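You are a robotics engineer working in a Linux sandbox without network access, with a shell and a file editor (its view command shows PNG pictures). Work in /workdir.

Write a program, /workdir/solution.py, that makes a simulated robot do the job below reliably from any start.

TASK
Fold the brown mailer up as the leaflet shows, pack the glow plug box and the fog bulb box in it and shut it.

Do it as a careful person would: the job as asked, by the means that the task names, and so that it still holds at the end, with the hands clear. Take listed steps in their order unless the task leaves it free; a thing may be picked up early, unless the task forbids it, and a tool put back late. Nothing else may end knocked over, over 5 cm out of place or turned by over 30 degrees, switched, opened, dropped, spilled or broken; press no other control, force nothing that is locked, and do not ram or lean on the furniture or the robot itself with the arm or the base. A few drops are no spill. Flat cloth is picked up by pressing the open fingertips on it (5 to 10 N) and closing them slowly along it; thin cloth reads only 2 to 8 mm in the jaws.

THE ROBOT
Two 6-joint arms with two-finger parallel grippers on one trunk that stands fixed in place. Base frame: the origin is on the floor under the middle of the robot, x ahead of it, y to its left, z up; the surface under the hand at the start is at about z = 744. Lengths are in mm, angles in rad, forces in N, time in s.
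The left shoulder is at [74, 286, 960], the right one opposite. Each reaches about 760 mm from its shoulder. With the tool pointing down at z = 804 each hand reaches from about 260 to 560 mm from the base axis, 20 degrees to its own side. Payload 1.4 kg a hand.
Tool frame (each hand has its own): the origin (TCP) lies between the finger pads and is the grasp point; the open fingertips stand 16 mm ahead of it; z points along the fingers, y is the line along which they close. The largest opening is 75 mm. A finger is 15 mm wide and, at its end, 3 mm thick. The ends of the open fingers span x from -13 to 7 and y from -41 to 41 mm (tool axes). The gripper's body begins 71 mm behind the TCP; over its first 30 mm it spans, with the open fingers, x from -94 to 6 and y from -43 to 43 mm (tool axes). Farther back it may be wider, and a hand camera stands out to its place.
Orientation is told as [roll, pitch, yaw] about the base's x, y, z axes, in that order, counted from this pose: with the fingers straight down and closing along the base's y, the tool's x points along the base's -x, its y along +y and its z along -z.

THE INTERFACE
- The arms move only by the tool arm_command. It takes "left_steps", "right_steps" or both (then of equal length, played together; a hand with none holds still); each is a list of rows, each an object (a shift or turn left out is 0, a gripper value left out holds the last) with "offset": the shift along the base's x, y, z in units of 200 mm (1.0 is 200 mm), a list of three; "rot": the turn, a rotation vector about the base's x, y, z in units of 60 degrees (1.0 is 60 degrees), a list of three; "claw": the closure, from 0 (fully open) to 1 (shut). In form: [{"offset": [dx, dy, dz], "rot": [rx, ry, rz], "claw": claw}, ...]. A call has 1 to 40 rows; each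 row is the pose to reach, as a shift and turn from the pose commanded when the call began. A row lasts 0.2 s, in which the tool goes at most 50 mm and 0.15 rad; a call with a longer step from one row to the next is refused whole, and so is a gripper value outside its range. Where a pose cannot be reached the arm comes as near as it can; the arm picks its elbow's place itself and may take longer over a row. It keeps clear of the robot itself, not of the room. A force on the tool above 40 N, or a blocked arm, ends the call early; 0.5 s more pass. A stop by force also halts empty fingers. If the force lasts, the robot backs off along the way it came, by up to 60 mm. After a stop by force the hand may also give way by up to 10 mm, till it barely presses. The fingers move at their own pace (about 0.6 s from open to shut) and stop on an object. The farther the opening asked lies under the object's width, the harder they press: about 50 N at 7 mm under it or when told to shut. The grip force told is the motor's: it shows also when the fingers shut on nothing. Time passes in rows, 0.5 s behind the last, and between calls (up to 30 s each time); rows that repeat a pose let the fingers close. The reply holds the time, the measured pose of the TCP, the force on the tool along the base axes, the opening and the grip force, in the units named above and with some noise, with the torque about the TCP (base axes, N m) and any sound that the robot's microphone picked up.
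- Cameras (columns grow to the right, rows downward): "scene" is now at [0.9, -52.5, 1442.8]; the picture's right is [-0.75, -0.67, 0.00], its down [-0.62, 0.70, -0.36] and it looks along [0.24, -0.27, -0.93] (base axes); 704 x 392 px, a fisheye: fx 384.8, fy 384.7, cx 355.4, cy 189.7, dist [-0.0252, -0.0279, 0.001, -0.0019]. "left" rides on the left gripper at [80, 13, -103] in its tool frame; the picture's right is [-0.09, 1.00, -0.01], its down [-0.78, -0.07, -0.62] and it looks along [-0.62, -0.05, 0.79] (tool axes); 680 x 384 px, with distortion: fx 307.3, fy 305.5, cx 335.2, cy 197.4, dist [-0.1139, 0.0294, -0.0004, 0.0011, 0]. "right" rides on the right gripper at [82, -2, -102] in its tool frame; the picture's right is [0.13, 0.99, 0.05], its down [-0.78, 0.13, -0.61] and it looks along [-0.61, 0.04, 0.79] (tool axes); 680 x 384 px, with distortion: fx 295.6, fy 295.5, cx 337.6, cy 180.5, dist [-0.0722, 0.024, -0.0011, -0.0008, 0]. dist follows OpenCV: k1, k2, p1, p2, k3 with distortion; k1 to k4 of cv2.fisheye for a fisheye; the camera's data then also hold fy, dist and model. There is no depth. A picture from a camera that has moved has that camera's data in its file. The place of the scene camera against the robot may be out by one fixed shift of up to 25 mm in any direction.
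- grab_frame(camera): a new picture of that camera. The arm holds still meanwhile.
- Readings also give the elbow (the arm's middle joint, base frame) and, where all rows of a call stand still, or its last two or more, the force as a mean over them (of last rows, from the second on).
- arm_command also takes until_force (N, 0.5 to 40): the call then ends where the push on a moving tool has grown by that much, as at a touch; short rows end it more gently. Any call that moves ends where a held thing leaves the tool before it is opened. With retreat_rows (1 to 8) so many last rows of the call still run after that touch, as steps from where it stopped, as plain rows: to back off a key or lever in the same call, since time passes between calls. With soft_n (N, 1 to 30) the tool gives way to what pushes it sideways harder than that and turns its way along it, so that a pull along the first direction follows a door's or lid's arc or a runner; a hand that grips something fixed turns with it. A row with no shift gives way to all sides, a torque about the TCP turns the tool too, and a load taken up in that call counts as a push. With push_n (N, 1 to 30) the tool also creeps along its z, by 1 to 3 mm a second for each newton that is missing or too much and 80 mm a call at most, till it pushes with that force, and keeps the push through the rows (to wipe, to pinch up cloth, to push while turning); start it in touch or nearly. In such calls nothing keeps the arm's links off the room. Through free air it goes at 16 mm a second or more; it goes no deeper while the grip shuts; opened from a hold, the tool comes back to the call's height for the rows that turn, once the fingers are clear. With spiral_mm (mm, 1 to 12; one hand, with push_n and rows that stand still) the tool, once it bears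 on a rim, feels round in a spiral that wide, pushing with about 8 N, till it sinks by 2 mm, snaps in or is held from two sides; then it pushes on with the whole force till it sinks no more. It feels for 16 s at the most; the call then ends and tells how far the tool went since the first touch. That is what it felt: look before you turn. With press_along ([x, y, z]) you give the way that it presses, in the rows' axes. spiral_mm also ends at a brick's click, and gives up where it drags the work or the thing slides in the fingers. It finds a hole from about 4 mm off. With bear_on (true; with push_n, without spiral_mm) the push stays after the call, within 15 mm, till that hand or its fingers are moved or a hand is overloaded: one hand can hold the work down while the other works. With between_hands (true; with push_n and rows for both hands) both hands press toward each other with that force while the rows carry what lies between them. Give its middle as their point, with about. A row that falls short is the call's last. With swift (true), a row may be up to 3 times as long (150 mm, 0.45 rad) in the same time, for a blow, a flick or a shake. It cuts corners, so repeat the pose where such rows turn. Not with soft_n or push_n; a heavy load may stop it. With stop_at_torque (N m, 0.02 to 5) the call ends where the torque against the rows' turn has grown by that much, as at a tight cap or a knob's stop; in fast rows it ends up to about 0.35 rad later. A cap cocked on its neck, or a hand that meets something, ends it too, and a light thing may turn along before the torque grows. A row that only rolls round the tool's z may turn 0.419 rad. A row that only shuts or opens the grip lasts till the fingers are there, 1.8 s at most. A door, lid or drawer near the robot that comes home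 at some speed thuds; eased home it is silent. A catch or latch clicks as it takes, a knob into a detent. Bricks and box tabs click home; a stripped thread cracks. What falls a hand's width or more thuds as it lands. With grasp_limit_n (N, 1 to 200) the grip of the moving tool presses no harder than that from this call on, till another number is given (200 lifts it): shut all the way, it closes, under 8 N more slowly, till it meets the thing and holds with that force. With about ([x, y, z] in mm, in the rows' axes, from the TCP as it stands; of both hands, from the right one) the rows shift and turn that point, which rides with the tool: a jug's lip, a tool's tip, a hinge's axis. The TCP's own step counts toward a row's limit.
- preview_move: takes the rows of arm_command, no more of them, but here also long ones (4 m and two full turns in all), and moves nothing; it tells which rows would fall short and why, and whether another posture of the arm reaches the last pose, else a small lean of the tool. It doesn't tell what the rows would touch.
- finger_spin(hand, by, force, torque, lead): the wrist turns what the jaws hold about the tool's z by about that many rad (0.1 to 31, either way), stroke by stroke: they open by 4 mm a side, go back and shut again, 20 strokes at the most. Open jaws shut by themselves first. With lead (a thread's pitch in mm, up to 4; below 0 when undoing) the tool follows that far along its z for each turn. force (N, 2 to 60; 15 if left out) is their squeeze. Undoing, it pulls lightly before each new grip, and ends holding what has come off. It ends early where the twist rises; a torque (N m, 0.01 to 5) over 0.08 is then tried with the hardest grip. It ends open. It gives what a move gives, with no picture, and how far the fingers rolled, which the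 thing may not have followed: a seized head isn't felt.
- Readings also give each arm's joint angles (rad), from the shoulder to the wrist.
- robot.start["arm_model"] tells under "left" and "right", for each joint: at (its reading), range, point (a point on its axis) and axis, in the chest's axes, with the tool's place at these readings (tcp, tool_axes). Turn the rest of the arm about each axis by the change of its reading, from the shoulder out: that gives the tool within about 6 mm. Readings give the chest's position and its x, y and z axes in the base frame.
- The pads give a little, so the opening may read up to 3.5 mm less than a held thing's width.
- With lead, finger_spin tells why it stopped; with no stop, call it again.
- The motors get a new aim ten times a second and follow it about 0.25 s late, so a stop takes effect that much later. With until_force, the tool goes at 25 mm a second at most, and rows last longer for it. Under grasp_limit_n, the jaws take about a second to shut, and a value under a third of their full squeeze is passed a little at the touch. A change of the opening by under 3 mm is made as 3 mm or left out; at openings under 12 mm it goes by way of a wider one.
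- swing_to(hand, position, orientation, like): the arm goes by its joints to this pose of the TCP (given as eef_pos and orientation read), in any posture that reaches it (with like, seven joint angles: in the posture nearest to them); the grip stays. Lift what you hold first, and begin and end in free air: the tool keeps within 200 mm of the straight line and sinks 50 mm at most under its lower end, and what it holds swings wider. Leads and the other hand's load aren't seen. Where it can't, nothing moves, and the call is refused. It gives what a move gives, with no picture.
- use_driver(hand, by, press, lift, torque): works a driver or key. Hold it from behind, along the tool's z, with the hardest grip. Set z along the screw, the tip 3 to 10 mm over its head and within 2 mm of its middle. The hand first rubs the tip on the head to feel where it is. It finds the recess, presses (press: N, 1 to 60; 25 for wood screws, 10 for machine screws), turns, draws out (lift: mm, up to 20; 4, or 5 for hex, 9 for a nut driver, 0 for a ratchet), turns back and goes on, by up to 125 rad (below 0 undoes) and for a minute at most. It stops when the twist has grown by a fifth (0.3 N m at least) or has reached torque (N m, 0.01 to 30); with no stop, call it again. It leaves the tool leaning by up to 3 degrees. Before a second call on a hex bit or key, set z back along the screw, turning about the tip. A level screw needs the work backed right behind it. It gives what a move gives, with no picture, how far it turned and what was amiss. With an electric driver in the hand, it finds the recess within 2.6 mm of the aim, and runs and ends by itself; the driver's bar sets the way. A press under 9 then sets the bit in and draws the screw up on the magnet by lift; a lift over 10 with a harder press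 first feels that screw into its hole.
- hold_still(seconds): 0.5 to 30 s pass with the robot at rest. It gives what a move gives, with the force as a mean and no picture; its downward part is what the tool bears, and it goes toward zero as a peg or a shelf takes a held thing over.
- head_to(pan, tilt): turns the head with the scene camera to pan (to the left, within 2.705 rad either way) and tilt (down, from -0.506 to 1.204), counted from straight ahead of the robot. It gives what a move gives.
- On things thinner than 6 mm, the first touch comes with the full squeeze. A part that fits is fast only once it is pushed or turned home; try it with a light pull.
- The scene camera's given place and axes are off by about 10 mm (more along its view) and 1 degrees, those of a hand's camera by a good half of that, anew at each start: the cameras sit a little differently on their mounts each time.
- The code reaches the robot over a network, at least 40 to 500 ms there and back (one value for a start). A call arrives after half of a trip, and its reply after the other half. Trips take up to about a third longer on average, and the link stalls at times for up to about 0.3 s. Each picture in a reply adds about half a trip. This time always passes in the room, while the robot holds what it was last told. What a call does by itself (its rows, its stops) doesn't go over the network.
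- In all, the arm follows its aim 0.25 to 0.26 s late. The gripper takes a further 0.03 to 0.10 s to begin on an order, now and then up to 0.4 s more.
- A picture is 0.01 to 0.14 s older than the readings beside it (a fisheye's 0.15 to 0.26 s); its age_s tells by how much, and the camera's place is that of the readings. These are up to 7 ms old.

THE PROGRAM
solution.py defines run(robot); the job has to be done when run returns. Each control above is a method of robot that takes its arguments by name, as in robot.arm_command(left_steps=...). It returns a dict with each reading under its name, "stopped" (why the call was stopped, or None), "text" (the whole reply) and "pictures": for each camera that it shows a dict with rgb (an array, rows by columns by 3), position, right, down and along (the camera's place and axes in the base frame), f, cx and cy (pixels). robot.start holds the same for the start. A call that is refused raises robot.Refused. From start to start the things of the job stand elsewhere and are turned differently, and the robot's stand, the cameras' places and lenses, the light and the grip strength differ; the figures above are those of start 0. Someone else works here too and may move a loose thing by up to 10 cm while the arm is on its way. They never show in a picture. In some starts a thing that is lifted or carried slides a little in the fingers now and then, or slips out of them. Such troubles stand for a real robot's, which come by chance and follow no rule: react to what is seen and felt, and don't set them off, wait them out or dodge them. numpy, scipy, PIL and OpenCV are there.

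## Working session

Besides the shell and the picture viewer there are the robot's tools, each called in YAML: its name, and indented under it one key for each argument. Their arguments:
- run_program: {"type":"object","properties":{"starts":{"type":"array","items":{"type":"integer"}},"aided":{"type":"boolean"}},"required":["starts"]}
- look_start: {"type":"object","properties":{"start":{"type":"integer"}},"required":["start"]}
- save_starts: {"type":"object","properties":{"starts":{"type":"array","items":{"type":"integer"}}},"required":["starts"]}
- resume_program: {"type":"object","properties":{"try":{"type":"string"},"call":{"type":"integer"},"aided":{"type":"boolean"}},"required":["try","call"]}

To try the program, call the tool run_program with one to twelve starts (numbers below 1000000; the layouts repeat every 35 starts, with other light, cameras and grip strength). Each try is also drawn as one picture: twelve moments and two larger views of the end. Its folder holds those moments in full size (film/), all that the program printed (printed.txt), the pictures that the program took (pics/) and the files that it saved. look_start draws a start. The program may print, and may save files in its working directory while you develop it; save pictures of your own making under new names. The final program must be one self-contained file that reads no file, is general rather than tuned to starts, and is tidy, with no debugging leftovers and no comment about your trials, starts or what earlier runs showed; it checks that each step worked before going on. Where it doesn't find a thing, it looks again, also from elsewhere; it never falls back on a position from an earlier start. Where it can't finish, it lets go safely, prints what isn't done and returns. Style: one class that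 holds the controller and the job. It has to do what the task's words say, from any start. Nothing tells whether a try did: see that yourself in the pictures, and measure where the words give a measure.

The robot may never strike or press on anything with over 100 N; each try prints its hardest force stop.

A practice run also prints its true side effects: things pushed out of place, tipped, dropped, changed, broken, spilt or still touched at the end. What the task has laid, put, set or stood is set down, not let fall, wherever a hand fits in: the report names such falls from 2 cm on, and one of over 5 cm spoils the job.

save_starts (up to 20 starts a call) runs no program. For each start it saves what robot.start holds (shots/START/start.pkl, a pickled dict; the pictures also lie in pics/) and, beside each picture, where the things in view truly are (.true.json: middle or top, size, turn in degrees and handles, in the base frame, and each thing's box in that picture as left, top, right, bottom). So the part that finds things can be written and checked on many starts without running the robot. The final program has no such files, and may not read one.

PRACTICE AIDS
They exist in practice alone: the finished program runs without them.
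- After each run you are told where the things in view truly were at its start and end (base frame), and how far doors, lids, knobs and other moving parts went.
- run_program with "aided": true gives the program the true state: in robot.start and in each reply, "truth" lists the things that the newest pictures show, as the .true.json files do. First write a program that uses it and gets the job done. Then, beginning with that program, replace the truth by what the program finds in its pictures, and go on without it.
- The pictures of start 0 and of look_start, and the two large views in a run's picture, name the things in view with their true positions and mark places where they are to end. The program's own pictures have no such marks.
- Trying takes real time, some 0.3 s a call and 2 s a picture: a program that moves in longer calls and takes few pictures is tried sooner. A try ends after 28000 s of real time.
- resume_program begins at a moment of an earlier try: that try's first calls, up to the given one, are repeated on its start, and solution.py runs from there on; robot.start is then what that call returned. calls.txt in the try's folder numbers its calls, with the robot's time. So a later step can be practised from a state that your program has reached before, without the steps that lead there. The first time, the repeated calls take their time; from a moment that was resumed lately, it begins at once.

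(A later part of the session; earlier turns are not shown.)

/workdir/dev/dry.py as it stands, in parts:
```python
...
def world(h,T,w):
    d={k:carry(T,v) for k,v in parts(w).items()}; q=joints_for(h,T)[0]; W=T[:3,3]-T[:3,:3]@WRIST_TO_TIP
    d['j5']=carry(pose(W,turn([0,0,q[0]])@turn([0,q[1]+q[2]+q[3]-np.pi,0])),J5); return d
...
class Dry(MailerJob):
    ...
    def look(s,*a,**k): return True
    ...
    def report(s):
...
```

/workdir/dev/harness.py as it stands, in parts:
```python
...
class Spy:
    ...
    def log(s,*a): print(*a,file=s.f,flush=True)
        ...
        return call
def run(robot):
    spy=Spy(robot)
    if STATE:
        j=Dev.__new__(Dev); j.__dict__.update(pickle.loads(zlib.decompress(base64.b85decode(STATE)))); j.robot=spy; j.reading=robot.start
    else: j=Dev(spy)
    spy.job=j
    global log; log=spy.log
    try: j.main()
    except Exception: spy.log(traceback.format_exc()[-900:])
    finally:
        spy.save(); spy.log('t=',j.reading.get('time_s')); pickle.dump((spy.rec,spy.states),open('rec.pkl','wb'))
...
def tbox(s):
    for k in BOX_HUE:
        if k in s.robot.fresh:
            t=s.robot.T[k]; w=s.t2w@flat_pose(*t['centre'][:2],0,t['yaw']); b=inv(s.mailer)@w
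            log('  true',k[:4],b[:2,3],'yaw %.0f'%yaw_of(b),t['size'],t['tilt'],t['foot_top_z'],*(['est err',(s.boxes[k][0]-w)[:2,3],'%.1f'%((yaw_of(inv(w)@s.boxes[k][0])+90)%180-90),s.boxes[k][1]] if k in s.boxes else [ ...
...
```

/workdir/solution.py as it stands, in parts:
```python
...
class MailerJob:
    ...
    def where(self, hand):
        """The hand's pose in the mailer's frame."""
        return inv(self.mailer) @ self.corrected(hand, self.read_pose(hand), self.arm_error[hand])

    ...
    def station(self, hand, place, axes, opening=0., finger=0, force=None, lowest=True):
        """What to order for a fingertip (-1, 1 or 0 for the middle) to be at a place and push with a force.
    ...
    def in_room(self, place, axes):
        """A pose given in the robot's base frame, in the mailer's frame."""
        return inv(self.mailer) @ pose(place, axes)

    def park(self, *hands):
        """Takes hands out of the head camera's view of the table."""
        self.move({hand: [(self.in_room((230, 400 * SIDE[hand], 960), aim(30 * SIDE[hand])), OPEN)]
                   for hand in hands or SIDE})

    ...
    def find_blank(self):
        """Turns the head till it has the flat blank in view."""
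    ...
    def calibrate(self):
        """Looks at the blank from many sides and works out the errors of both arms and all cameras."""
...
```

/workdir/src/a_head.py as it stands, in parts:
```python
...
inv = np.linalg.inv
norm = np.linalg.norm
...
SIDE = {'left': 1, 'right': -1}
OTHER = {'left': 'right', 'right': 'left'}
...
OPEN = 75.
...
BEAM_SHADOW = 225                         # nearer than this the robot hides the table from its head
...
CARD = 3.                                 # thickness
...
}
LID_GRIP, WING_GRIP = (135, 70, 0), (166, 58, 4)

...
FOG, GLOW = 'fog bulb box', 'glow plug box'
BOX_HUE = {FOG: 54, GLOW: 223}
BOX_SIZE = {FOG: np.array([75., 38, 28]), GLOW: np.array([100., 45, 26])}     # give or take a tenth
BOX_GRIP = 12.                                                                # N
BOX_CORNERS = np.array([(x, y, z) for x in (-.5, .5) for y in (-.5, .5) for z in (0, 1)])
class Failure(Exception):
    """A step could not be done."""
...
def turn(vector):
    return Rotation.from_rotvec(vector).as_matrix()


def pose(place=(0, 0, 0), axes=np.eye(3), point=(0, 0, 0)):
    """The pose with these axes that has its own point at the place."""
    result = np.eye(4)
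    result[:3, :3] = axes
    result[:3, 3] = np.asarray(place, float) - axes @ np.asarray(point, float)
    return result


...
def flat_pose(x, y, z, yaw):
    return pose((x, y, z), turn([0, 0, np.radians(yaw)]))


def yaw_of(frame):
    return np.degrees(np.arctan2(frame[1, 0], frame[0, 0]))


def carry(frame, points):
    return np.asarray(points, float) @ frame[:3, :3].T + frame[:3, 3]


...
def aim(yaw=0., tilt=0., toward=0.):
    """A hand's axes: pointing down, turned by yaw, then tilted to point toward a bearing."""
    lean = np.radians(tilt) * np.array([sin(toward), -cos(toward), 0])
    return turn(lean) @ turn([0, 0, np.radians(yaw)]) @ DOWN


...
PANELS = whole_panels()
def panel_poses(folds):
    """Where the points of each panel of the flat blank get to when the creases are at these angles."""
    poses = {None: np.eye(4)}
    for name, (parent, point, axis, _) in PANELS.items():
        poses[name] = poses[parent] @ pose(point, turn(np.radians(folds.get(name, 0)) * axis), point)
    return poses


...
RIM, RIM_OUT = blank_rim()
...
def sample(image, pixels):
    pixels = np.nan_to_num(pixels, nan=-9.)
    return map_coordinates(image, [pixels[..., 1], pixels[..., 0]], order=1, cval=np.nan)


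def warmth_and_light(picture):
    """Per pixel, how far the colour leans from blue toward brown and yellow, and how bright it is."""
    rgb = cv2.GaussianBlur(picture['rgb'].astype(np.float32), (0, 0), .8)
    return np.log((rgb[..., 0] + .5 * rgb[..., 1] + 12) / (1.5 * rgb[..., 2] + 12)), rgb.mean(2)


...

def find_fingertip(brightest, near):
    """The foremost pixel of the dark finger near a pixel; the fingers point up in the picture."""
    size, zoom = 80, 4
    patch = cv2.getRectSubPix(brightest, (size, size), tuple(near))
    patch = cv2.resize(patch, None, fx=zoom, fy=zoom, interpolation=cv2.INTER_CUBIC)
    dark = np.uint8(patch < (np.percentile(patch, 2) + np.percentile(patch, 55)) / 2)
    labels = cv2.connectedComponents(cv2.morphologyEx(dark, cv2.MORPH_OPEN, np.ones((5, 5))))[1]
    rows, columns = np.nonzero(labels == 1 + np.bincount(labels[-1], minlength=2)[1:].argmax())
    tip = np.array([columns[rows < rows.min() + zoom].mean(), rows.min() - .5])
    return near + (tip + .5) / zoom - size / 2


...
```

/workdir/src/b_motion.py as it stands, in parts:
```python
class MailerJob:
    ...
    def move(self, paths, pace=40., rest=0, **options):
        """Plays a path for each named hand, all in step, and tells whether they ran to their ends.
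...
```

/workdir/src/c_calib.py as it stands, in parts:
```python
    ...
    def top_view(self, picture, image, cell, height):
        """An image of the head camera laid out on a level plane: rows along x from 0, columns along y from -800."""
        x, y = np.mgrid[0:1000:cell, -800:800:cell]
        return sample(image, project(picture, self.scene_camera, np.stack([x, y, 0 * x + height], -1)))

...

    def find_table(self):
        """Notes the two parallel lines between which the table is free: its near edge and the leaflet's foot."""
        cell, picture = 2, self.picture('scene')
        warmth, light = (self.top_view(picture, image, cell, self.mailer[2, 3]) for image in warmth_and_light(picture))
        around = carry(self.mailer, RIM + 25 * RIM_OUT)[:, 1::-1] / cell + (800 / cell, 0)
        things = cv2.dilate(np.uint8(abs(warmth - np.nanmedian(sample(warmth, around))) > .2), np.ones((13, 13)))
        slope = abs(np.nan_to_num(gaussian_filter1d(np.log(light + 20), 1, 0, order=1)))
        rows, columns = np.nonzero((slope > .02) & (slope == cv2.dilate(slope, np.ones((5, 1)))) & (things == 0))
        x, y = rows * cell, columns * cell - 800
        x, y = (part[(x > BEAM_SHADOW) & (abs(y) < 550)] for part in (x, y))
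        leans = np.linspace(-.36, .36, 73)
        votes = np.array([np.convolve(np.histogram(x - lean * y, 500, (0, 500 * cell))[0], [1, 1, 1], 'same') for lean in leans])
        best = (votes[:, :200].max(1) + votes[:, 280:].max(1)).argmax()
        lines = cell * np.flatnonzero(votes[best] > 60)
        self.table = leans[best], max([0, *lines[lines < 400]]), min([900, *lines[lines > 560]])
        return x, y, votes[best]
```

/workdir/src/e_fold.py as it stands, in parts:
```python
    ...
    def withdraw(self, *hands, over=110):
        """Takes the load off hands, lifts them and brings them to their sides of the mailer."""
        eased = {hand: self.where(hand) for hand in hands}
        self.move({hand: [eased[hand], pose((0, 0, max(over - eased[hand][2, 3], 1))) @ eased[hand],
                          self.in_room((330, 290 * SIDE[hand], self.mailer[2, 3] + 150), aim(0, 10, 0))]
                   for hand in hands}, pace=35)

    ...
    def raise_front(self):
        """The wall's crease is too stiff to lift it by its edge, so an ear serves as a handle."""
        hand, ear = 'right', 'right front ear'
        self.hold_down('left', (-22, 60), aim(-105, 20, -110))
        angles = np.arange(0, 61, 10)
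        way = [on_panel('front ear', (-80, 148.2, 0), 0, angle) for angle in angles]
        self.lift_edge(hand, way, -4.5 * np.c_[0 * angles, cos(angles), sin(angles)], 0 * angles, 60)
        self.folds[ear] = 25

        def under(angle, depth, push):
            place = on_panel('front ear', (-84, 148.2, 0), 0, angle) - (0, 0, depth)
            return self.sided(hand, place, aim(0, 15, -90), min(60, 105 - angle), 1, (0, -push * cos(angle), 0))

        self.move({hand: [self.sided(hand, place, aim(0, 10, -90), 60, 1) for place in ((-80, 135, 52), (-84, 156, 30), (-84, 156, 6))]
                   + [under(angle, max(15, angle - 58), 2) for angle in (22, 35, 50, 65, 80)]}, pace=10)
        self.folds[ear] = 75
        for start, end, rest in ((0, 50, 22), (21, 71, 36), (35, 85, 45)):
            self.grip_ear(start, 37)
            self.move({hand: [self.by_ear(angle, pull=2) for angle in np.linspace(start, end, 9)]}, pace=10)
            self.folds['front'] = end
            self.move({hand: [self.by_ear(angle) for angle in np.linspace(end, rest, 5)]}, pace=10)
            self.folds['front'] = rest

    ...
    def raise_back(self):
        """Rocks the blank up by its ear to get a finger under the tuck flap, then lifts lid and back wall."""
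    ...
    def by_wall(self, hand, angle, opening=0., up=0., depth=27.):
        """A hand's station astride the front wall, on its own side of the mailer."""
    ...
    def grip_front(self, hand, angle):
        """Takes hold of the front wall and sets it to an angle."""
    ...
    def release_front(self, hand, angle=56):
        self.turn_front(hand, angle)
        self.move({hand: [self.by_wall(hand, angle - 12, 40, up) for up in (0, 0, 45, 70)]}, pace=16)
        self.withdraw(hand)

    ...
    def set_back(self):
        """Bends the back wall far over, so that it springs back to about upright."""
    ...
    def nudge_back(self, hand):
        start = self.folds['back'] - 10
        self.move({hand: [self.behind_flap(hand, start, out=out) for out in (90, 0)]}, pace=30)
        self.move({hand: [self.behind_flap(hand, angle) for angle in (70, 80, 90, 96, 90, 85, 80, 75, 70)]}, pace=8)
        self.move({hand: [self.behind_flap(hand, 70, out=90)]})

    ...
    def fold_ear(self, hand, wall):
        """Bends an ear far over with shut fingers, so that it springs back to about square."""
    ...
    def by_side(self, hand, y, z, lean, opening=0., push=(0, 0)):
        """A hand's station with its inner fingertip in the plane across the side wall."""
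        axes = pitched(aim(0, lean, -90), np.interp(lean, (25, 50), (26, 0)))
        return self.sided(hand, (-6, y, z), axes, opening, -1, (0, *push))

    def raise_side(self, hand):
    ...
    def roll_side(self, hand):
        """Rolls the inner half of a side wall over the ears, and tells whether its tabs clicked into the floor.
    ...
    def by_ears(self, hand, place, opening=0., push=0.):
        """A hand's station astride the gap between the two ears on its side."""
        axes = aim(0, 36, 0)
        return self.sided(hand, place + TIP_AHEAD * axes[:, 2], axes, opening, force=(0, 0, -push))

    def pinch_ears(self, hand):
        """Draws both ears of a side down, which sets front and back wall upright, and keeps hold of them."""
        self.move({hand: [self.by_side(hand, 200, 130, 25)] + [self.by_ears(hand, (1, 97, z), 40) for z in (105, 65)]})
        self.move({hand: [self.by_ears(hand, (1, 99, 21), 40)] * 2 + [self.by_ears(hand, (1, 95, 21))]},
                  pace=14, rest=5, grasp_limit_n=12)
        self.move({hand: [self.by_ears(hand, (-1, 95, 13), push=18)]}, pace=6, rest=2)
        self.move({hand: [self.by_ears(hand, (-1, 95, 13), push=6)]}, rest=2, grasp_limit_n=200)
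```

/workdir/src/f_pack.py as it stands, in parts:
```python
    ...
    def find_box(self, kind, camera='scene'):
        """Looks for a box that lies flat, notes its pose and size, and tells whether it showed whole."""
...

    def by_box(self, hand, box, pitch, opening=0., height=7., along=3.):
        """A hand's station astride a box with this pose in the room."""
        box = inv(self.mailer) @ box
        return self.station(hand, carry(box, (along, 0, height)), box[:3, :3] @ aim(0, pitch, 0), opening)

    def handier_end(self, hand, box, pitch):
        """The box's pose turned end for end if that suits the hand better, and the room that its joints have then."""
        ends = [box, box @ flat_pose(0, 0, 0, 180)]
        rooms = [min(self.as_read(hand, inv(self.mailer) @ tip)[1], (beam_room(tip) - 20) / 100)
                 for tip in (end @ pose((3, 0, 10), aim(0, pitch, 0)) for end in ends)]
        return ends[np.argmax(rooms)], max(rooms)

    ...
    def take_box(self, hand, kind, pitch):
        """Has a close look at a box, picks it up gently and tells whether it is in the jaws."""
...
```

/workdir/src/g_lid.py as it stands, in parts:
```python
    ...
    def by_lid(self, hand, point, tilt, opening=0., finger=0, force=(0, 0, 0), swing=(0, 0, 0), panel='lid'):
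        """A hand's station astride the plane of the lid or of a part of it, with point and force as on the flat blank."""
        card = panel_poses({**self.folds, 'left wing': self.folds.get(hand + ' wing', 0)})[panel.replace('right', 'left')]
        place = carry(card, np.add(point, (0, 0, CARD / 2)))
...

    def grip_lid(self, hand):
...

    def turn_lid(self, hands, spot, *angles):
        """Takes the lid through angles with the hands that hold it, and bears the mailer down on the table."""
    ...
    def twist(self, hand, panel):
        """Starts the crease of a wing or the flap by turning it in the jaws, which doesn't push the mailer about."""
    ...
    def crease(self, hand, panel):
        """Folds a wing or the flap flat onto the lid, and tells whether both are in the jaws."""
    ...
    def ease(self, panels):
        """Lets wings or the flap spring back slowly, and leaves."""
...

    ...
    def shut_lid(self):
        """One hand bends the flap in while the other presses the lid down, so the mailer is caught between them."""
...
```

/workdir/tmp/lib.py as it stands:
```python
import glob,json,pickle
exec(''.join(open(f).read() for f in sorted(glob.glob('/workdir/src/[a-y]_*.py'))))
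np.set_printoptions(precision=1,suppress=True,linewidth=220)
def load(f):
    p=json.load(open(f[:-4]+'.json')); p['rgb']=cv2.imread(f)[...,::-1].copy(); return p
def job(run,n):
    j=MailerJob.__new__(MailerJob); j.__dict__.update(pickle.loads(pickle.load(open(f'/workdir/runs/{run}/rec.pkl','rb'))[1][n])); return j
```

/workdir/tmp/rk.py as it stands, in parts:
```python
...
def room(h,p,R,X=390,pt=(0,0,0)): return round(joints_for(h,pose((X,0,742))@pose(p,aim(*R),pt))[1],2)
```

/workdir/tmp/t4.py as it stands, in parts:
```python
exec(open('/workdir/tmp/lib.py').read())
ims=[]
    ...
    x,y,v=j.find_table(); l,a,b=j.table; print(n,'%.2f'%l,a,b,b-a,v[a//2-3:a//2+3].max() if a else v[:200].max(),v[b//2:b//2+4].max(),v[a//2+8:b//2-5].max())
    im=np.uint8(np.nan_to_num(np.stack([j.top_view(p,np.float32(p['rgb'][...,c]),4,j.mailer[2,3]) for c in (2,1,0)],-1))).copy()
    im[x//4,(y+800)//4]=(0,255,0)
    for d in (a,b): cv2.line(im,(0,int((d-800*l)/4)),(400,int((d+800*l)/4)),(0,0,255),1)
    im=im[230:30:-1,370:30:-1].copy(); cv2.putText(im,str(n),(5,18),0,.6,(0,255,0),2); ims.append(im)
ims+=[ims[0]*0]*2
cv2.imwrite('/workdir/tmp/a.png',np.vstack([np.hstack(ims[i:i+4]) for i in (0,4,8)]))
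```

View /workdir/tmp/a.png

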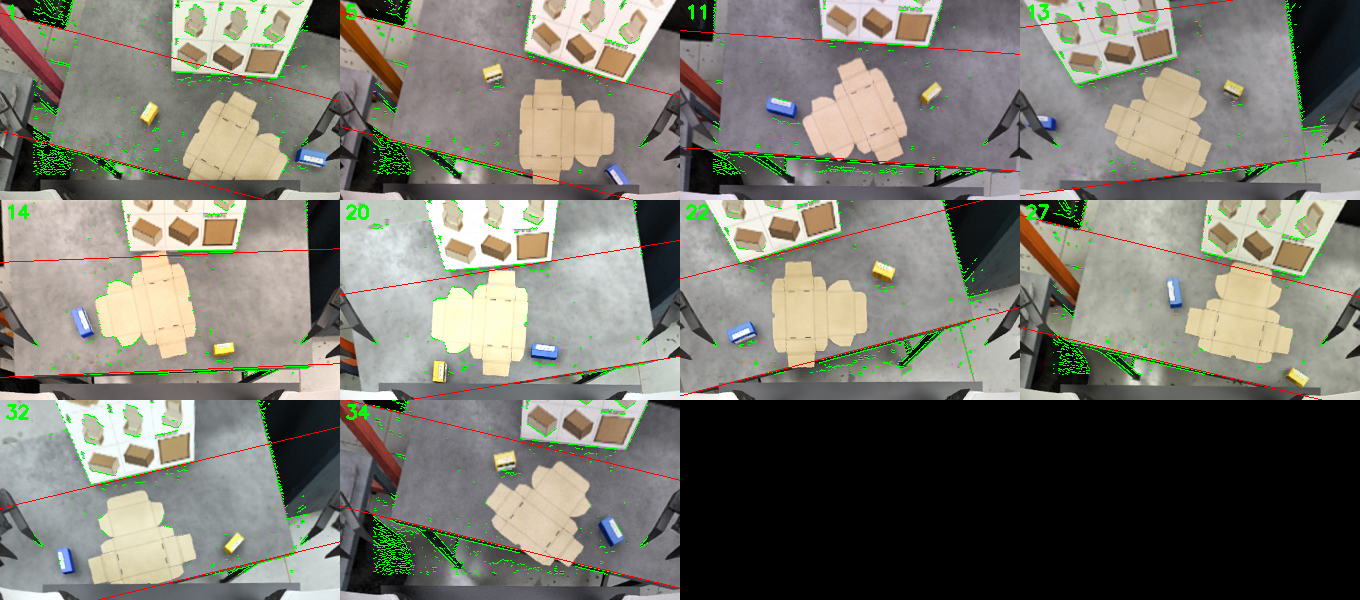

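```bash
cd /workdir && ls runs/057_start10; cat tmp/e051.py; for r in 045 046 047 049 057; do echo == $r; cut -c1-150 runs/${r}_start10/log.txt | head -${N:-12}; done
```

```text
calls.txt
film
film.png
log.txt
pics
printed.txt
rec.pkl
solution.py
SHOW=['ear','back wall','front wall']
class Dev(MailerJob):
    def main(s):
        h='right'; R=aim(0,36,0)
        def G(x,z,w,F=0,y=97): return s.sided(h,np.array([x,y,z-4.7])+16*R[:,2],R,w,force=(0,0,-F))
        s.move({h:[s.by_side(h,200,130,25),G(2,110,40),G(2,70,40)]}); s.sync()
        for dx in (0,-5,5):
            s.turn_front('left',86)
            s.move({h:[G(2+dx,26,40,y=100)]*2+[G(2+dx,26,0,y=95)]},pace=14,rest=5,grasp_limit_n=12)
            s.move({h:[G(dx,18,0,18,y=95)]},pace=6,rest=2)
            s.move({h:[G(dx,18,0,6,y=95)]},rest=2,grasp_limit_n=200); s.pics('r')
            s.move({'left':[s.by_wall('left',84,36)]},rest=3)
            s.move({'left':[s.by_wall('left',88,0)]},rest=1)
            s.move({h:[G(2+dx,26,40,y=100)]},rest=1); s.sync()
== 045
116 l(-21 136 74) e(-1.3 1.2 -0.4) F(-2 0 1) w0 r(-21 -134 73) e(0.8 -0.5 0.2) F(0 -0 1) w0 M(-9 1 2|0/0) F=33 rfe=52
117 l(127 83 -3) e(-22.0 14.6 5.9) F(-7 0 9) w0 r(-60 -117 -0) e(13.0 -6.9 3.1) F(6 -1 13) w0 M(20 -9 2|-23/0) B=32 rfe=52
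118 l(105 97 73) e(-1.6 -0.2 -1.6) F(0 0 -0) w0 r(-47 -123 73) e(-0.8 -0.7 -2.7) F(0 1 -2) w0 M(20 -9 2|-23/0) B=32 rfe=52
119 l(-108 283 150) e(-1.3 1.1 -1.1) F(2 -0 1) w0 r(-68 -295 150) e(-1.9 0.0 -0.5) F(2 -0 0) w0 M(-32 1 2|11/0) F=33 rfe=52
[393.9   6.  745.5] 6.3910190526604715
121 r(-6 -146 27) e(-1.5 -2.0 0.5) F(-1 -0 1) w0 M(-8 -2 2|1/0) B=32 F=33 rfe=52
122 r(-16 -182 -24) e(5.6 31.4 24.2) F(1 -2 27) w0 M(-8 -2 2|1/0) B=32 F=33 rfe=52
123 l(211 63 82) e(0.4 -1.2 3.2) F(-6 1 2) w0 M(-8 -2 6|1/2) B=32 F=33 rfe=52 row=2
124 l(-97 64 101) e(2.5 -0.8 1.1) F(-0 -1 3) w0 M(-8 -2 2|1/0) F=33 L=15 rbe=-3 rfe=52
125 l(132 63 158) e(1.1 -0.1 0.2) F(-3 -2 -1) w0 M(-8 -2 2|1/0) B=71 F=33 rfe=52
126 l(-97 64 101) e(2.6 -0.3 1.4) F(1 -0 0) w0 M(-8 -2 2|1/0) F=33 L=14 rbe=-4 rfe=52
127 l(132 63 158) e(0.9 -0.4 -0.2) F(-3 -0 1) w0 M(-8 -2 2|1/0) B=76 F=33 rfe=52
== 046
137 r(-108 -61 63) e(-3.5 -0.1 -1.5) F(2 1 -0) w46 M(-8 -3 2|-0/0) B=80 F=33 rfe=52
138 r(-71 -61 24) e(4.2 5.0 4.3) F(1 2 1) w2 M(1 1 2|-1/0) B=77 F=54 rfe=52
139 r(-61 -61 27) e(6.0 5.8 5.2) F(-2 -1 9) w2 M(1 2 2|-1/0) B=77 F=78 rfe=52
141 l(80 165 47) e(-0.6 1.5 0.2) F(0 -0 1) w0 M(-9 -2 2|-0/0) B=77 F=78 rfe=52
142 l(39 60 27) e(-0.7 -1.0 1.4) F(-2 2 1) w0 M(-9 -2 2|-0/0) B=71 F=78 lbe=152 rfe=52
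143 l(29 120 26) e(0.8 -0.2 0.2) F(-2 -1 2) w0 M(-9 -2 2|-0/0) B=71 F=78 lbe=78 rfe=52
144 l(4 174 79) e(2.2 1.0 -2.2) F(2 -0 -1) w0 M(-9 -2 2|-0/0) F=78 lbe=78 rfe=52
145 l(-82 146 60) e(-0.4 -0.7 0.8) F(-0 0 -0) w0 M(-9 -2 2|-0/0) B=71 F=78 lbe=78 rfe=52
146 l(-43 60 25) e(-52.7 71.3 -1.6) F(-0 0 -2) w0 M(-8 -2 2|1/0) B=71 F=77 lbe=78 rfe=52 !! stopped in row 7 (left hand): the force on the tool passed
147 l(-31 121 26) e(1.8 0.5 1.9) F(-3 1 0) w0 M(1 -10 3|-0/0) B=71 F=76 lbe=78 lfe=52 rfe=52
148 l(-55 148 97) e(2.9 0.9 0.2) F(-0 -1 -1) w0 M(-0 -9 3|-0/0) B=71 F=76 lbe=78 lfe=46 rfe=52
149 l(-46 283 150) e(-0.1 0.8 1.4) F(-2 -0 -0) w0 M(-0 -9 3|-0/0) B=71 F=76 lbe=78 lfe=46 rfe=52
== 047
169 l(-56 61 27) e(2.7 -2.4 2.8) F(-4 0 2) w2 M(-4 -5 3|0/1) B=67 F=88 rbe=83 rfe=84
171 r(-8 -235 20) e(-0.3 -1.1 1.7) F(-3 2 1) w0 M(-8 -2 3|-1/1) B=67 F=88 rbe=83 rfe=84
172 l(-60 69 32) e(3.7 -1.5 3.0) F(-2 -3 6) w2 M(-7 -0 18|-1/8) B=67 F=88 rbe=83 rfe=84
173 r(-7 -188 7) e(1.1 -1.4 -1.8) F(-2 -0 0) w0 M(-7 -0 18|-1/8) B=67 F=87 rbe=83 rfe=84
174 l(-60 65 27) e(2.8 -0.1 3.0) F(-2 4 3) w2 M(-6 2 3|-1/0) B=68 F=88 rbe=83 rfe=84 riw=4 row=9 rwt=5
175 r(-8 -100 94) e(1.4 -3.4 -1.7) F(3 -1 -1) w0 M(-5 -0 3|0/0) F=88 rbe=86 rfe=89 riw=5 row=83 rwt=6
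178 r(-8 -81 74) e(1.5 0.6 4.4) F(-0 -2 3) w34 M(-5 -0 3|0/0) F=88 rbe=97 rfe=90 riw=14 row=90 rwt=43
180 r(-8 -84 54) e(2.9 6.2 8.1) F(-4 -3 9) w40 M(-5 -0 3|0/0) B=68 F=88 rbe=100 rfe=90 riw=26 row=90 rwt=55
182 r(-9 -90 36) e(4.5 13.2 25.4) F(-6 -4 15) w40 M(-4 0 3|0/0) B=68 F=88 rbe=101 rfe=98 riw=27 row=91 rwt=54 !! stopped in row 5 (right hand): the fo
184 r(-10 -99 26) e(13.7 18.1 33.5) F(-4 -2 14) w34 M(-3 0 3|0/0) B=68 F=88 rbe=100 rfe=103 riw=38 row=91 rwt=52 !! stopped in row 6 (right hand): the
186 r(-10 -108 23) e(16.6 21.1 34.9) F(-5 -1 17) w21 M(-1 1 3|0/0) B=68 F=87 rbe=96 rfe=96 riw=68 row=91 rwt=40 !! stopped in row 6 (right hand): the 
188 r(-7 -95 24) e(20.7 8.9 34.1) F(-2 -1 6) w22 M(3 4 3|0/0) B=68 F=87 rbe=89 rfe=94 riw=74 row=87 rwt=37 !! stopped in row 3 (right hand): the force
== 049
171 r(160 -63 144) e(-1.2 0.8 3.2) F(2 0 -0) w0 M(-8 -2 3|-1/1) B=67 F=88 rbe=83 rfe=84
172 r(125 -63 162) e(1.8 -0.6 0.6) F(-0 1 0) w0 M(-9 -2 3|-1/1) B=80 F=88 rbe=83
173 r(125 -153 164) e(2.7 -0.3 -1.9) F(3 0 -1) w0 M(-8 -2 3|-1/1) B=80 F=88 rfe=84
174 r(-7 -235 20) e(1.2 1.1 2.5) F(-3 1 2) w0 M(-8 -2 3|-1/1) B=80 F=88 rbe=83 rfe=84
175 l(-60 69 32) e(4.4 -1.6 3.0) F(-1 -2 5) w2 M(-6 -0 17|0/8) B=79 F=88 rfe=84
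176 r(-7 -188 8) e(-0.6 -1.2 -2.8) F(0 -1 -1) w0 M(-6 -0 17|-1/8) B=79 F=88 rbe=83 rfe=84
177 l(-60 65 27) e(2.8 -0.1 3.5) F(-1 3 3) w2 M(-6 2 3|0/1) B=79 F=88 rbe=83 rfe=84 riw=4 row=8 rwt=4
178 r(-8 -100 94) e(2.3 -2.6 -1.0) F(1 -1 -0) w0 M(-6 -0 3|0/1) F=88 rbe=88 rfe=89 riw=6 row=83 rwt=7
179 r(-8 -88 54) e(2.6 2.9 4.6) F(-4 -1 4) w52 M(-6 -0 3|0/0) B=78 F=88 rbe=97 rfe=90 riw=16 row=90 rwt=68
181 r(-8 -85 38) e(3.3 6.1 5.8) F(-2 -1 3) w44 M(-5 -0 3|0/0) B=79 F=88 rbe=98 rfe=90 riw=47 row=90 rwt=66
183 r(-9 -88 29) e(6.0 3.8 5.3) F(-2 -1 4) w29 M(-5 -0 3|0/0) B=80 F=88 rbe=93 rfe=90 riw=78 row=90 rwt=64
185 r(-7 -94 25) e(6.0 2.8 5.9) F(-1 -1 1) w13 M(-5 -0 3|0/0) B=81 F=88 rbe=90 rfe=90 riw=117 row=90 rwt=53 !! stopped in row 4 (right hand): the held
== 057
233 l(-17 99 4) e(3.0 -0.6 10.6) F(-13 1 28) w9 M(-8 -3 2|0/0) B=86 F=86 liw=91 low=90 lwt=90 rbe=90 rfe=90
234 r(-7 -200 133) e(0.6 -1.0 -0.4) F(-3 0 1) w0 M(-8 -3 2|0/0) B=86 F=86 liw=91 low=90 lwt=90 L=-10 rfe=84
236 r(-8 -235 20) e(-2.1 -0.8 -0.2) F(-3 1 0) w0 M(-9 -3 2|0/0) B=86 F=86 liw=91 low=90 lwt=90 L=-10 rfe=84
237 l(-18 100 3) e(3.8 -0.2 10.1) F(-7 4 29) w9 M(-6 -3 15|0/8) B=86 F=86 liw=91 low=90 lwt=90 L=-10 rfe=84
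238 r(-8 -188 8) e(-2.4 -1.8 -4.9) F(2 -1 -2) w0 M(-6 -4 16|0/8) B=86 F=86 liw=91 low=90 lwt=90 rbe=83 rfe=84
239 l(-18 99 4) e(5.6 -2.7 11.9) F(-5 2 29) w9 M(-6 -5 2|0/0) B=87 F=86 liw=90 low=90 lwt=90 rbe=83 rfe=84 riw=5 row=10 rwt=6
240 r(-8 -100 94) e(-0.9 -3.9 -4.7) F(2 1 -1) w0 M(-6 -5 2|0/0) F=86 liw=90 low=90 lwt=91 rbe=89 rfe=89 riw=5 row=85 rwt=6
242 r(-9 -84 31) e(1.4 1.7 2.3) F(-2 -2 5) w39 M(-7 -3 2|0/0) B=87 F=86 liw=90 low=90 lwt=91 rbe=89 rfe=90 riw=30 row=88 rwt=98
243 r(-7 -95 10) e(3.1 -1.3 0.2) F(1 -0 5) w8 M(-7 -3 2|0/0) B=87 F=86 liw=90 low=90 lwt=91 rbe=90 rfe=90 riw=110 row=90 rwt=70
244 r(-24 -101 -0) e(17.9 8.1 7.5) F(3 2 12) w8 M(-5 2 2|-1/0) B=87 F=86 liw=89 low=90 lwt=92 rbe=90 rfe=90 riw=100 row=90 rwt=81 !! heard: click, cli
True
245 l(-7 200 133) e(3.0 1.4 -0.2) F(2 0 0) w0 r(-7 -200 133) e(0.0 -1.1 -4.0) F(0 1 -2) w0 M(-6 3 2|-1/0) liw=89 low=90 lwt=90 L=-10 rbe=90 rfe=90 riw
```

```bash
cd /workdir && for r in 047 057; do sed -n '/^class Dev/,$p' runs/${r}_start10/solution.py; done
```

```text
class Dev(MailerJob):
    def main(s):
        s.ordered['right']=s.read_pose('right'); s.turn_front('left',90); s.look(); s.roll_side('right')
class Dev(MailerJob):
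    def main(s):
        h='right'; s.look()
        s.move({'left':[s.by_side('left',95,7,0,push=(0,-6))]},pace=6)
        s.move({h:[s.by_ears(h,(1,99,z),30) for z in (21,21,65,105)]+[s.by_side(h,200,130,25)]},pace=25); s.look()
        s.raise_side(h); s.look()
        log(s.roll_side(h))
        s.move({k:[s.by_side(k,78,z,0,34) for z in (10,10,75)]+[s.by_side(k,200,130,25)] for k in SIDE},pace=25)
        s.park(); s.look(); s.pics('l','r')
```

```bash
cd /workdir && python3 - <<'E'
s=open('/workdir/src/c_calib.py').read()
i=s.index('    def find_table')
s=s[:i]+'''    def find_table(self):
        """Notes what bounds the free part of the table: its near edge, and the foot of the bright leaflet."""
        cell, picture = 2, self.picture('scene')
        warmth, light = (self.top_view(picture, image, cell, self.mailer[2, 3]) for image in warmth_and_light(picture))
        around = carry(self.mailer, RIM + 25 * RIM_OUT)[:, 1::-1] / cell + (800 / cell, 0)
        things = cv2.dilate(np.uint8(abs(warmth - np.nanmedian(sample(warmth, around))) > .2), np.ones((13, 13)))
        slope = np.nan_to_num(gaussian_filter1d(np.log(light + 20), 1, 0, order=1)) * (things == 0)
        ridge = abs(slope) == cv2.dilate(abs(slope), np.ones((5, 1)))
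        x, y = np.mgrid[0:1000:cell, -800:800:cell]
        near = ridge & (abs(slope) > .02) & (x > BEAM_SHADOW) & (abs(y) < 550)
        far = ridge & (slope > .04) & (x > 520) & (x < 900) & (abs(y) < 450)
        self.edge = strongest_line(x[near], y[near], 100, 400)[0]
        line, ends = strongest_line(x[far], y[far], 540, 900)
        self.leaflet = np.array([(np.polyval(line, y), y) for y in np.arange(ends[0] - 40, ends[1] + 40, 10)])

'''
open('/workdir/src/c_calib.py','w').write(s)
s=open('/workdir/src/a_head.py').read()
s=s.replace('''def find_fingertip(''','''def strongest_line(x, y, nearest, farthest):
    """Slope and offset of the line x(y) that most of the points lie on, and the stretch of y that they cover."""
    slopes, offsets = np.linspace(-.5, .5, 101), np.arange(nearest, farthest, 2)
    votes = np.array([np.convolve(np.histogram(x - slope * y, offsets)[0], [1, 2, 1], 'same') for slope in slopes])
    row, column = np.unravel_index(votes.argmax(), votes.shape)
    line = slopes[row], offsets[column] + 1
    return line, np.percentile([0, *y[abs(np.polyval(line, y) - x) < 4]], (3, 97))


def find_fingertip(''')
open('/workdir/src/a_head.py','w').write(s)
s=open('/workdir/tmp/t4.py').read()
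a=s.index("    x,y,v=");b=s.index("    im=np.uint8")
s=s[:a]+"    j.find_table(); print(n,'%.2f %d'%j.edge,j.leaflet[[0,-1]].ravel())\n"+s[b:]
a=s.index("    im[x//4");b=s.index("    im=im[230")
s=s[:a]+"""    for p_ in (j.leaflet,np.array([(np.polyval(j.edge,y),y) for y in (-800,800)])): cv2.polylines(im,[np.int32((p_[:,::-1]+[800,0])/4)],False,(0,0,255),1)
"""+s[b:]
s=s.replace("np.vstack([np.hstack(ims[i:i+4]) for i in (0,4,8)])","np.vstack([np.hstack([m[:,50:-50] for m in ims[i:i+5]]) for i in (0,5)])")
open('/workdir/tmp/t4.py','w').write(s)
E
python3 tmp/t4.py
cat > src/h_job.py <<'E'
    # ------------------------------------------------------------------------------------ the job
    def fold_ears(self):
        for hand, holder in OTHER.items():
            self.look()
            self.grip_front(holder, 88)
            self.look()
            for wall in ('back', 'front'):
                self.fold_ear(hand, wall)
            self.withdraw(hand)
            if holder == 'right':
                self.release_front(holder)

    def roll_sides(self):
        self.look()
        self.nudge_back('right')
        self.look()
        self.pinch_ears('right')
        self.move({'left': [self.by_wall('left', 88, 36, up) for up in (0, 0, 45, 70)]}, pace=16)
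        self.withdraw('left')
        self.look()
        self.raise_side('left')
        self.look()
        log(self.roll_side('left'))
        self.move({'left': [self.by_side('left', 95, 7, 0, push=(0, -6))]}, pace=6)
        self.move({'right': [self.by_ears('right', (1, 99, z), 30) for z in (21, 21, 65, 105)]
                   + [self.by_side('right', 200, 130, 25)]}, pace=25)
        self.look()
        self.raise_side('right')
        self.look()
        log(self.roll_side('right'))
        self.move({hand: [self.by_side(hand, 95, 7, lean, push=(0, -9)) for lean in (0, -16, -16, 0)] for hand in SIDE}, pace=6)
        self.move({hand: [self.by_side(hand, 78, z, 0, 34) for z in (10, 10, 75)] + [self.by_side(hand, 200, 130, 25)]
                   for hand in SIDE}, pace=25)

    def fold_lid(self):
        self.folds.update(lid=0, back=90)
        self.grip_lid('right')
        self.turn_lid(['right'], LID_GRIP, 4)
        self.twist('left', 'flap')
        self.crease('left', 'flap')
        self.ease({'left': 'flap'})
        self.twist('left', 'left wing')
        self.crease('left', 'left wing')
        self.turn_lid(['left'], WING_GRIP, 4)
        self.move({'right': [self.by_lid('right', spot, 72, 40) for spot in (LID_GRIP, LID_GRIP, (170, 165, 0))]}, pace=25)
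        self.twist('right', 'right wing')
        self.crease('right', 'right wing')
        self.turn_lid(SIDE, WING_GRIP, 4)
        self.ease({hand: hand + ' wing' for hand in SIDE})

E
cat > tmp/t5.py <<'E'
import sys; sys.argv=['x']; __name__='x'
exec(open('/workdir/dev/dry.py').read()); FF=0; log=lambda *a:0
for X,yaw,folds,code in ((360,32,{},'s.raise_front();s.raise_back()'),(420,32,{},'s.raise_front();s.raise_back()'),(420,0,{'back':35,'front':33,'right front ear':52},'s.set_back();s.fold_ears();s.roll_sides();s.fold_lid();s.shut_lid()')):
    s=Dry(X,yaw,folds); exec(code); print(X,yaw)
    for name,hands,rows,f0,M in s.calls:
        for h in hands:
            p=np.vstack([q for r in rows[h][::2] for q in world(h,*r).values()]); p=p[(p[:,2]<748+42)&(abs(p[:,1])>235)]
            if len(p): print(' ',name,h,'x-X %d..%d'%(p[:,0].min()-X,p[:,0].max()-X),'|y| %d'%abs(p[:,1]).max())
    if X==420 and yaw: s.report()
E
python3 tmp/t5.py
```

```text
1 0.26 219 [ 607.2 -454.4  671.6  465.6]
5 0.26 239 [ 584.6 -476.2  728.6  -26.2]
11 0.07 273 [ 733.5 -335.3  766.4  134.7]
13 -0.13 227 [703.1  21.9 581.6 471.9]
14 -0.04 237 [ 721.9 -291.6  717.1  188.4]
20 -0.16 189 [ 680.  -189.3  637.7  280.7]
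22 -0.26 317 [806.4   8.1 662.4 458.1]
27 0.23 247 [ 606.9 -480.5  724.4  -10.5]
32 -0.25 191 [ 683.4 -123.6  577.6  336.4]
34 0.24 331 [ 720.7 -475.7  771.3  -15.7]
360 32
  raise_back left x-X 93..184 |y| 334
  raise_back left x-X 99..201 |y| 326
  raise_back left x-X 105..194 |y| 304
420 32
  raise_back left x-X 93..184 |y| 334
  raise_back left x-X 98..201 |y| 325
  raise_back left x-X 106..195 |y| 304
 9 raise_front r.finger~right front ear 9@17/18
 10 raise_front r.finger~right front ear 6@6/14
 17 raise_front r room 3@16/18
420 0
  set_back left x-X 104..228 |y| 295
  raise_side left x-X -14..86 |y| 330
  raise_side left x-X -14..90 |y| 338
  raise_side left x-X -16..85 |y| 292
  raise_side right x-X -14..86 |y| 330
  raise_side right x-X -14..90 |y| 338
  raise_side right x-X -16..85 |y| 292
  grip_lid right x-X 38..82 |y| 237
  grip_lid right x-X 34..78 |y| 239
  turn_lid right x-X 35..85 |y| 242
  fold_lid right x-X 16..83 |y| 273
```

View /workdir/tmp/a.png

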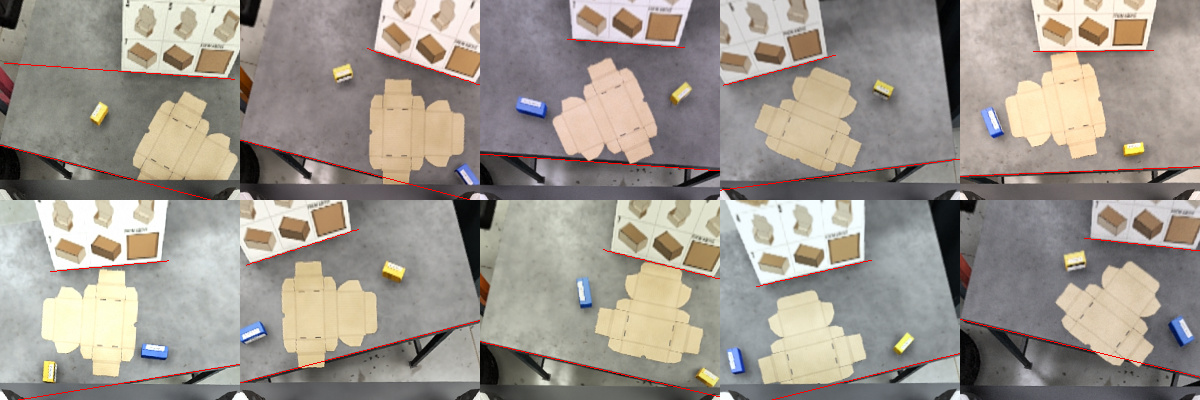

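```bash
cd /workdir && cat > src/d_slide.py <<'E'
    # -------------------------------------------------------------------------------- making room
    def drag(self, ways, press, over):
        """Presses shut fingers on a thing and takes it along; a way is a list of places and yaws in the room."""
        def at(hand, step, height=0., down=0., along=0.):
            places = carry(inv(self.mailer), [place for place, _ in ways[hand]])
            heading = np.gradient(places, axis=0)[step]
            return self.station(hand, places[step] + (0, 0, height), self.mailer[:3, :3].T @ aim(ways[hand][step][1]),
                                force=along * heading / (norm(heading) + .5) - (0, 0, down))

        self.move({hand: [at(hand, 0, height) for height in (over, 25)] for hand in ways})
        self.move({hand: [at(hand, 0, 5), at(hand, 0, 0, press)] + [at(hand, step, 0, press, .55 * press) for step in range(len(way))]
                   for hand, way in ways.items()}, pace=16)
        self.move({hand: [pose((0, 0, rise)) @ self.where(hand) for rise in (0, 20, over)] for hand in ways}, pace=25)

    def on_table(self, places):
        """How far places lie behind the table's near edge."""
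        return places[..., 0] - np.polyval(self.edge, places[..., 1])

    def leaflet_room(self, mailer):
        """How far the mailer at a pose stays from the leaflet, which leans back."""
        poses = panel_poses(self.folds)
        corners = carry(mailer, np.vstack([carry(poses[name], np.c_[panel[3], 0 * panel[3][:, 0]]) for name, panel in PANELS.items()]))
        gaps = self.leaflet - corners[:, None, :2] + np.outer(corners[:, 2] - mailer[2, 3], (.2, 0))[:, None]
        return np.maximum(gaps[..., 0], abs(gaps[..., 1]) - 5).min()

    def workplace(self, best, yaw):
        """The pose ahead of the robot, near a distance, where the mailer is on the table and clear of the leaflet."""
        def merit(mailer):
            borne = self.on_table(carry(mailer, [(-45, 70, 0), (-45, -70, 0)] + [(-85, -160, 0)] * bool(yaw))).min()
            return min(borne, self.leaflet_room(mailer), 25) - .2 * abs(mailer[0, 3] - best)

        return max((flat_pose(x, 0, self.mailer[2, 3], yaw) for x in range(best - 20, 430, 5)), key=merit)

    def slide_toward(self, target, most_turn):
        """One stroke that takes the mailer toward a pose, with the hands on the spots where they reach best."""
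        start, flat = self.mailer, self.folds.get('back', 0) < 10
        twist = np.clip(yaw_of(inv(start) @ target), -most_turn, most_turn)
        ways = [[pose((1 - share) * carry(start, HUB) + share * (carry(target, HUB) - (nearer, 0, 0)),
                      turn([0, 0, np.radians(yaw_of(start) + share * angle)]), HUB) for share in np.linspace(0, 1, 7)]
                for angle, nearer in ((twist, 0), (twist, 15), (twist, 30), (0, 30))]
        way = max(ways, key=lambda way: min(12, *map(self.leaflet_room, way[1:])))
        spots = np.array([(x, y, CARD) for x in range(-80, 241, 20) for y in range(-180, 181, 20)
                          if abs(x) <= 20 or flat and abs(y) <= 60])
        places = np.array([carry(frame, spots) for frame in way])
        unfit = 10 * np.maximum(0, np.maximum(25 - self.on_table(places), 300 - places[..., 0]))
        yaws = np.linspace(-.5, .5, len(way)) * yaw_of(inv(start) @ way[-1])
        chosen = {hand: (norm(places[..., :2] - (400, 125 * sign), axis=2) + unfit).max(0).argmin() for hand, sign in SIDE.items()}
        self.drag({hand: list(zip(places[:, spot], yaws)) for hand, spot in chosen.items()}, 8, 50 if flat else 110)
        self.mailer = way[-1]

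    def lies_at(self, target):
        return norm((self.mailer - target)[:2, 3] / (12, 18)) < 1 and abs(yaw_of(inv(self.mailer) @ target)) < 4

    def box_hands(self):
        """Which hand looks after which box."""
        return dict(zip(sorted(self.boxes, key=lambda kind: -self.boxes[kind][0][1, 3]), SIDE))

    def is_parked(self, hand, kind):
        box, size = self.boxes[kind]
        return (min(carry(box, BOX_CORNERS * size)[:, 1] * SIDE[hand]) > WORK_WIDTH
                and self.handier_end(hand, box, BOX_PITCH[kind])[1] > .04)

    def draw_box_near(self, hand, kind):
        """Drags a box that the hand can't get astride of a little way."""
        box, size = self.boxes[kind]
        top = carry(box, (0, 0, size[2]))
        way = (max(380, np.polyval(self.edge, 350 * SIDE[hand]) + 80), 350 * SIDE[hand], top[2]) - top
        yaw = np.copysign(90, top[1] - 300 * SIDE[hand])
        self.drag({hand: [(top + length * way / norm(way), yaw) for length in (-3, 40, 85)]}, 4, 60)

    def park_box(self, hand, kind):
        """Gets a box on its way to the side, and tells whether there was room for that."""
        y, pitch = (WORK_WIDTH + 45) * SIDE[hand], BOX_PITCH[kind]
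        spot = flat_pose(max(360, np.polyval(self.edge, y) + 85), y, self.mailer[2, 3], 0)
        if np.any(np.all(abs(carry(inv(spot) @ self.mailer, RIM)[:, :2]) < (65, 45), 1)):
            return False
        if self.handier_end(hand, self.boxes[kind][0], pitch)[1] < .03:
            self.draw_box_near(hand, kind)
        else:
            if self.take_box(hand, kind, pitch):
                self.move({hand: [self.by_box(hand, spot, pitch, height=22)]}, pace=25)
                self.move({hand: [self.by_box(hand, spot, pitch, height=5)]}, pace=8)
            self.move({hand: [(pose((0, 0, rise)) @ self.where(hand), OPEN) for rise in (0, 0, 0, 0, 60)]}, pace=25, grasp_limit_n=200)
        self.park(hand)
        return True

    def make_room(self):
        """Sets the boxes aside and lays the blank askew ahead of the robot, as front and back wall are best raised."""
        target = self.workplace(365, 32)
        for _ in range(16):
            self.park()
            self.look()
            for kind in BOX_HUE:
                self.search_box(kind)
            self.tbox(); log('at',self.mailer[:2,3],'%.0f'%yaw_of(self.mailer),'to',target[0,3])
            astray = [(hand, kind) for kind, hand in self.box_hands().items() if not self.is_parked(hand, kind)]
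            if not astray and self.lies_at(target):
                return
            if not any(self.park_box(*both) for both in astray):
                self.slide_toward(target, 0 if astray else 60)
        raise Failure('there is no room to fold the mailer')

E
python3 - <<'E'
s=open('/workdir/src/a_head.py').read()
s=s.replace("LID_GRIP, WING_GRIP =","HUB = (50, 0, 0)                          # the flat blank turns in the least room about this point\nWORK_WIDTH = 350                          # folding hands sweep the table this far to each side\nLID_GRIP, WING_GRIP =")
s=s.replace("BOX_GRIP = 12. ","BOX_PITCH = {FOG: 26, GLOW: 20}                                               # of the hand that holds it\nBOX_GRIP = 12. ")
open('/workdir/src/a_head.py','w').write(s)
s=open('/workdir/src/f_pack.py').read()
s=s.replace('''    def by_box(self''','''    def search_box(self, kind):
        """Finds a box with the head camera or, where the robot hides it from that, with the hands' cameras."""
        if self.find_box(kind):
            return
        for x, y, yaw in ((300, 290, 80), (320, 260, -60), (420, 300, 10)):
            self.move({hand: [self.in_room((x, y * sign, self.mailer[2, 3] + 180), aim(yaw * sign))] for hand, sign in SIDE.items()}, rest=1)
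            if any(self.find_box(kind, camera) for camera in (*SIDE, 'scene')):
                return
        raise Failure(f'the {kind} is nowhere to be seen')

    def by_box(self''')
open('/workdir/src/f_pack.py','w').write(s)
E
cat > tmp/e.py <<'E'
class Dev(MailerJob):
    def main(s):
        s.find_table(); s.make_room()
E
cat > dev/build.py <<'E'
# build.py exp.py [try call]  -> solution.py with harness
import sys,glob,pickle,zlib,base64
src=''.join(open(f).read() for f in sorted(glob.glob('/workdir/src/[a-y]_*.py')))
st={}
a=sys.argv[2:]
for run,n in zip(a[::2],map(int,a[1::2])):
    rec,states=pickle.load(open(f'/workdir/runs/{run}/rec.pkl','rb'))
    r=[r for r in rec if r['n']<=n and 'left_eef_pos' in r]
    r=r[-1] if r else None
    st[(run,n)]=(r['time_s'],r['left_eef_pos']+r['right_eef_pos'],base64.b85encode(zlib.compress(states[n])).decode())
open('/workdir/solution.py','w').write(src+open('/workdir/dev/harness.py').read()+f'STATES={st!r}\n'+open(sys.argv[1]).read())
import py_compile; py_compile.compile('/workdir/solution.py',doraise=True)
E
python3 - <<'E'
s=open('/workdir/dev/harness.py').read()
s=s.replace("""def run(robot):
    spy=Spy(robot)
""","""def run(robot):
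    global N0,FROM
    STATE,N0,FROM='',0,''
    if STATES and robot.start.get('time_s',1)>0:
        r=robot.start; FROM,N0=k=min(STATES,key=lambda k:abs(STATES[k][0]-r['time_s'])+norm(np.subtract(STATES[k][1],list(r['left_eef_pos'])+list(r['right_eef_pos'])))); STATE=STATES[k][2]
    spy=Spy(robot); spy.log('from',FROM,N0)
""")
open('/workdir/dev/harness.py','w').write(s)
E
cat > tmp/e.py <<'E'
SHOW=['front wall','back wall','front ear']
class Dev(MailerJob):
    def main(s):
        s.find_blank(); log('cal',s.calibrate()); s.look(); s.find_table(); s.make_room()
        s.raise_front(); s.look(); s.raise_back(); s.look()
E
python3 dev/build.py tmp/e.py
```

```text
(no output)
```

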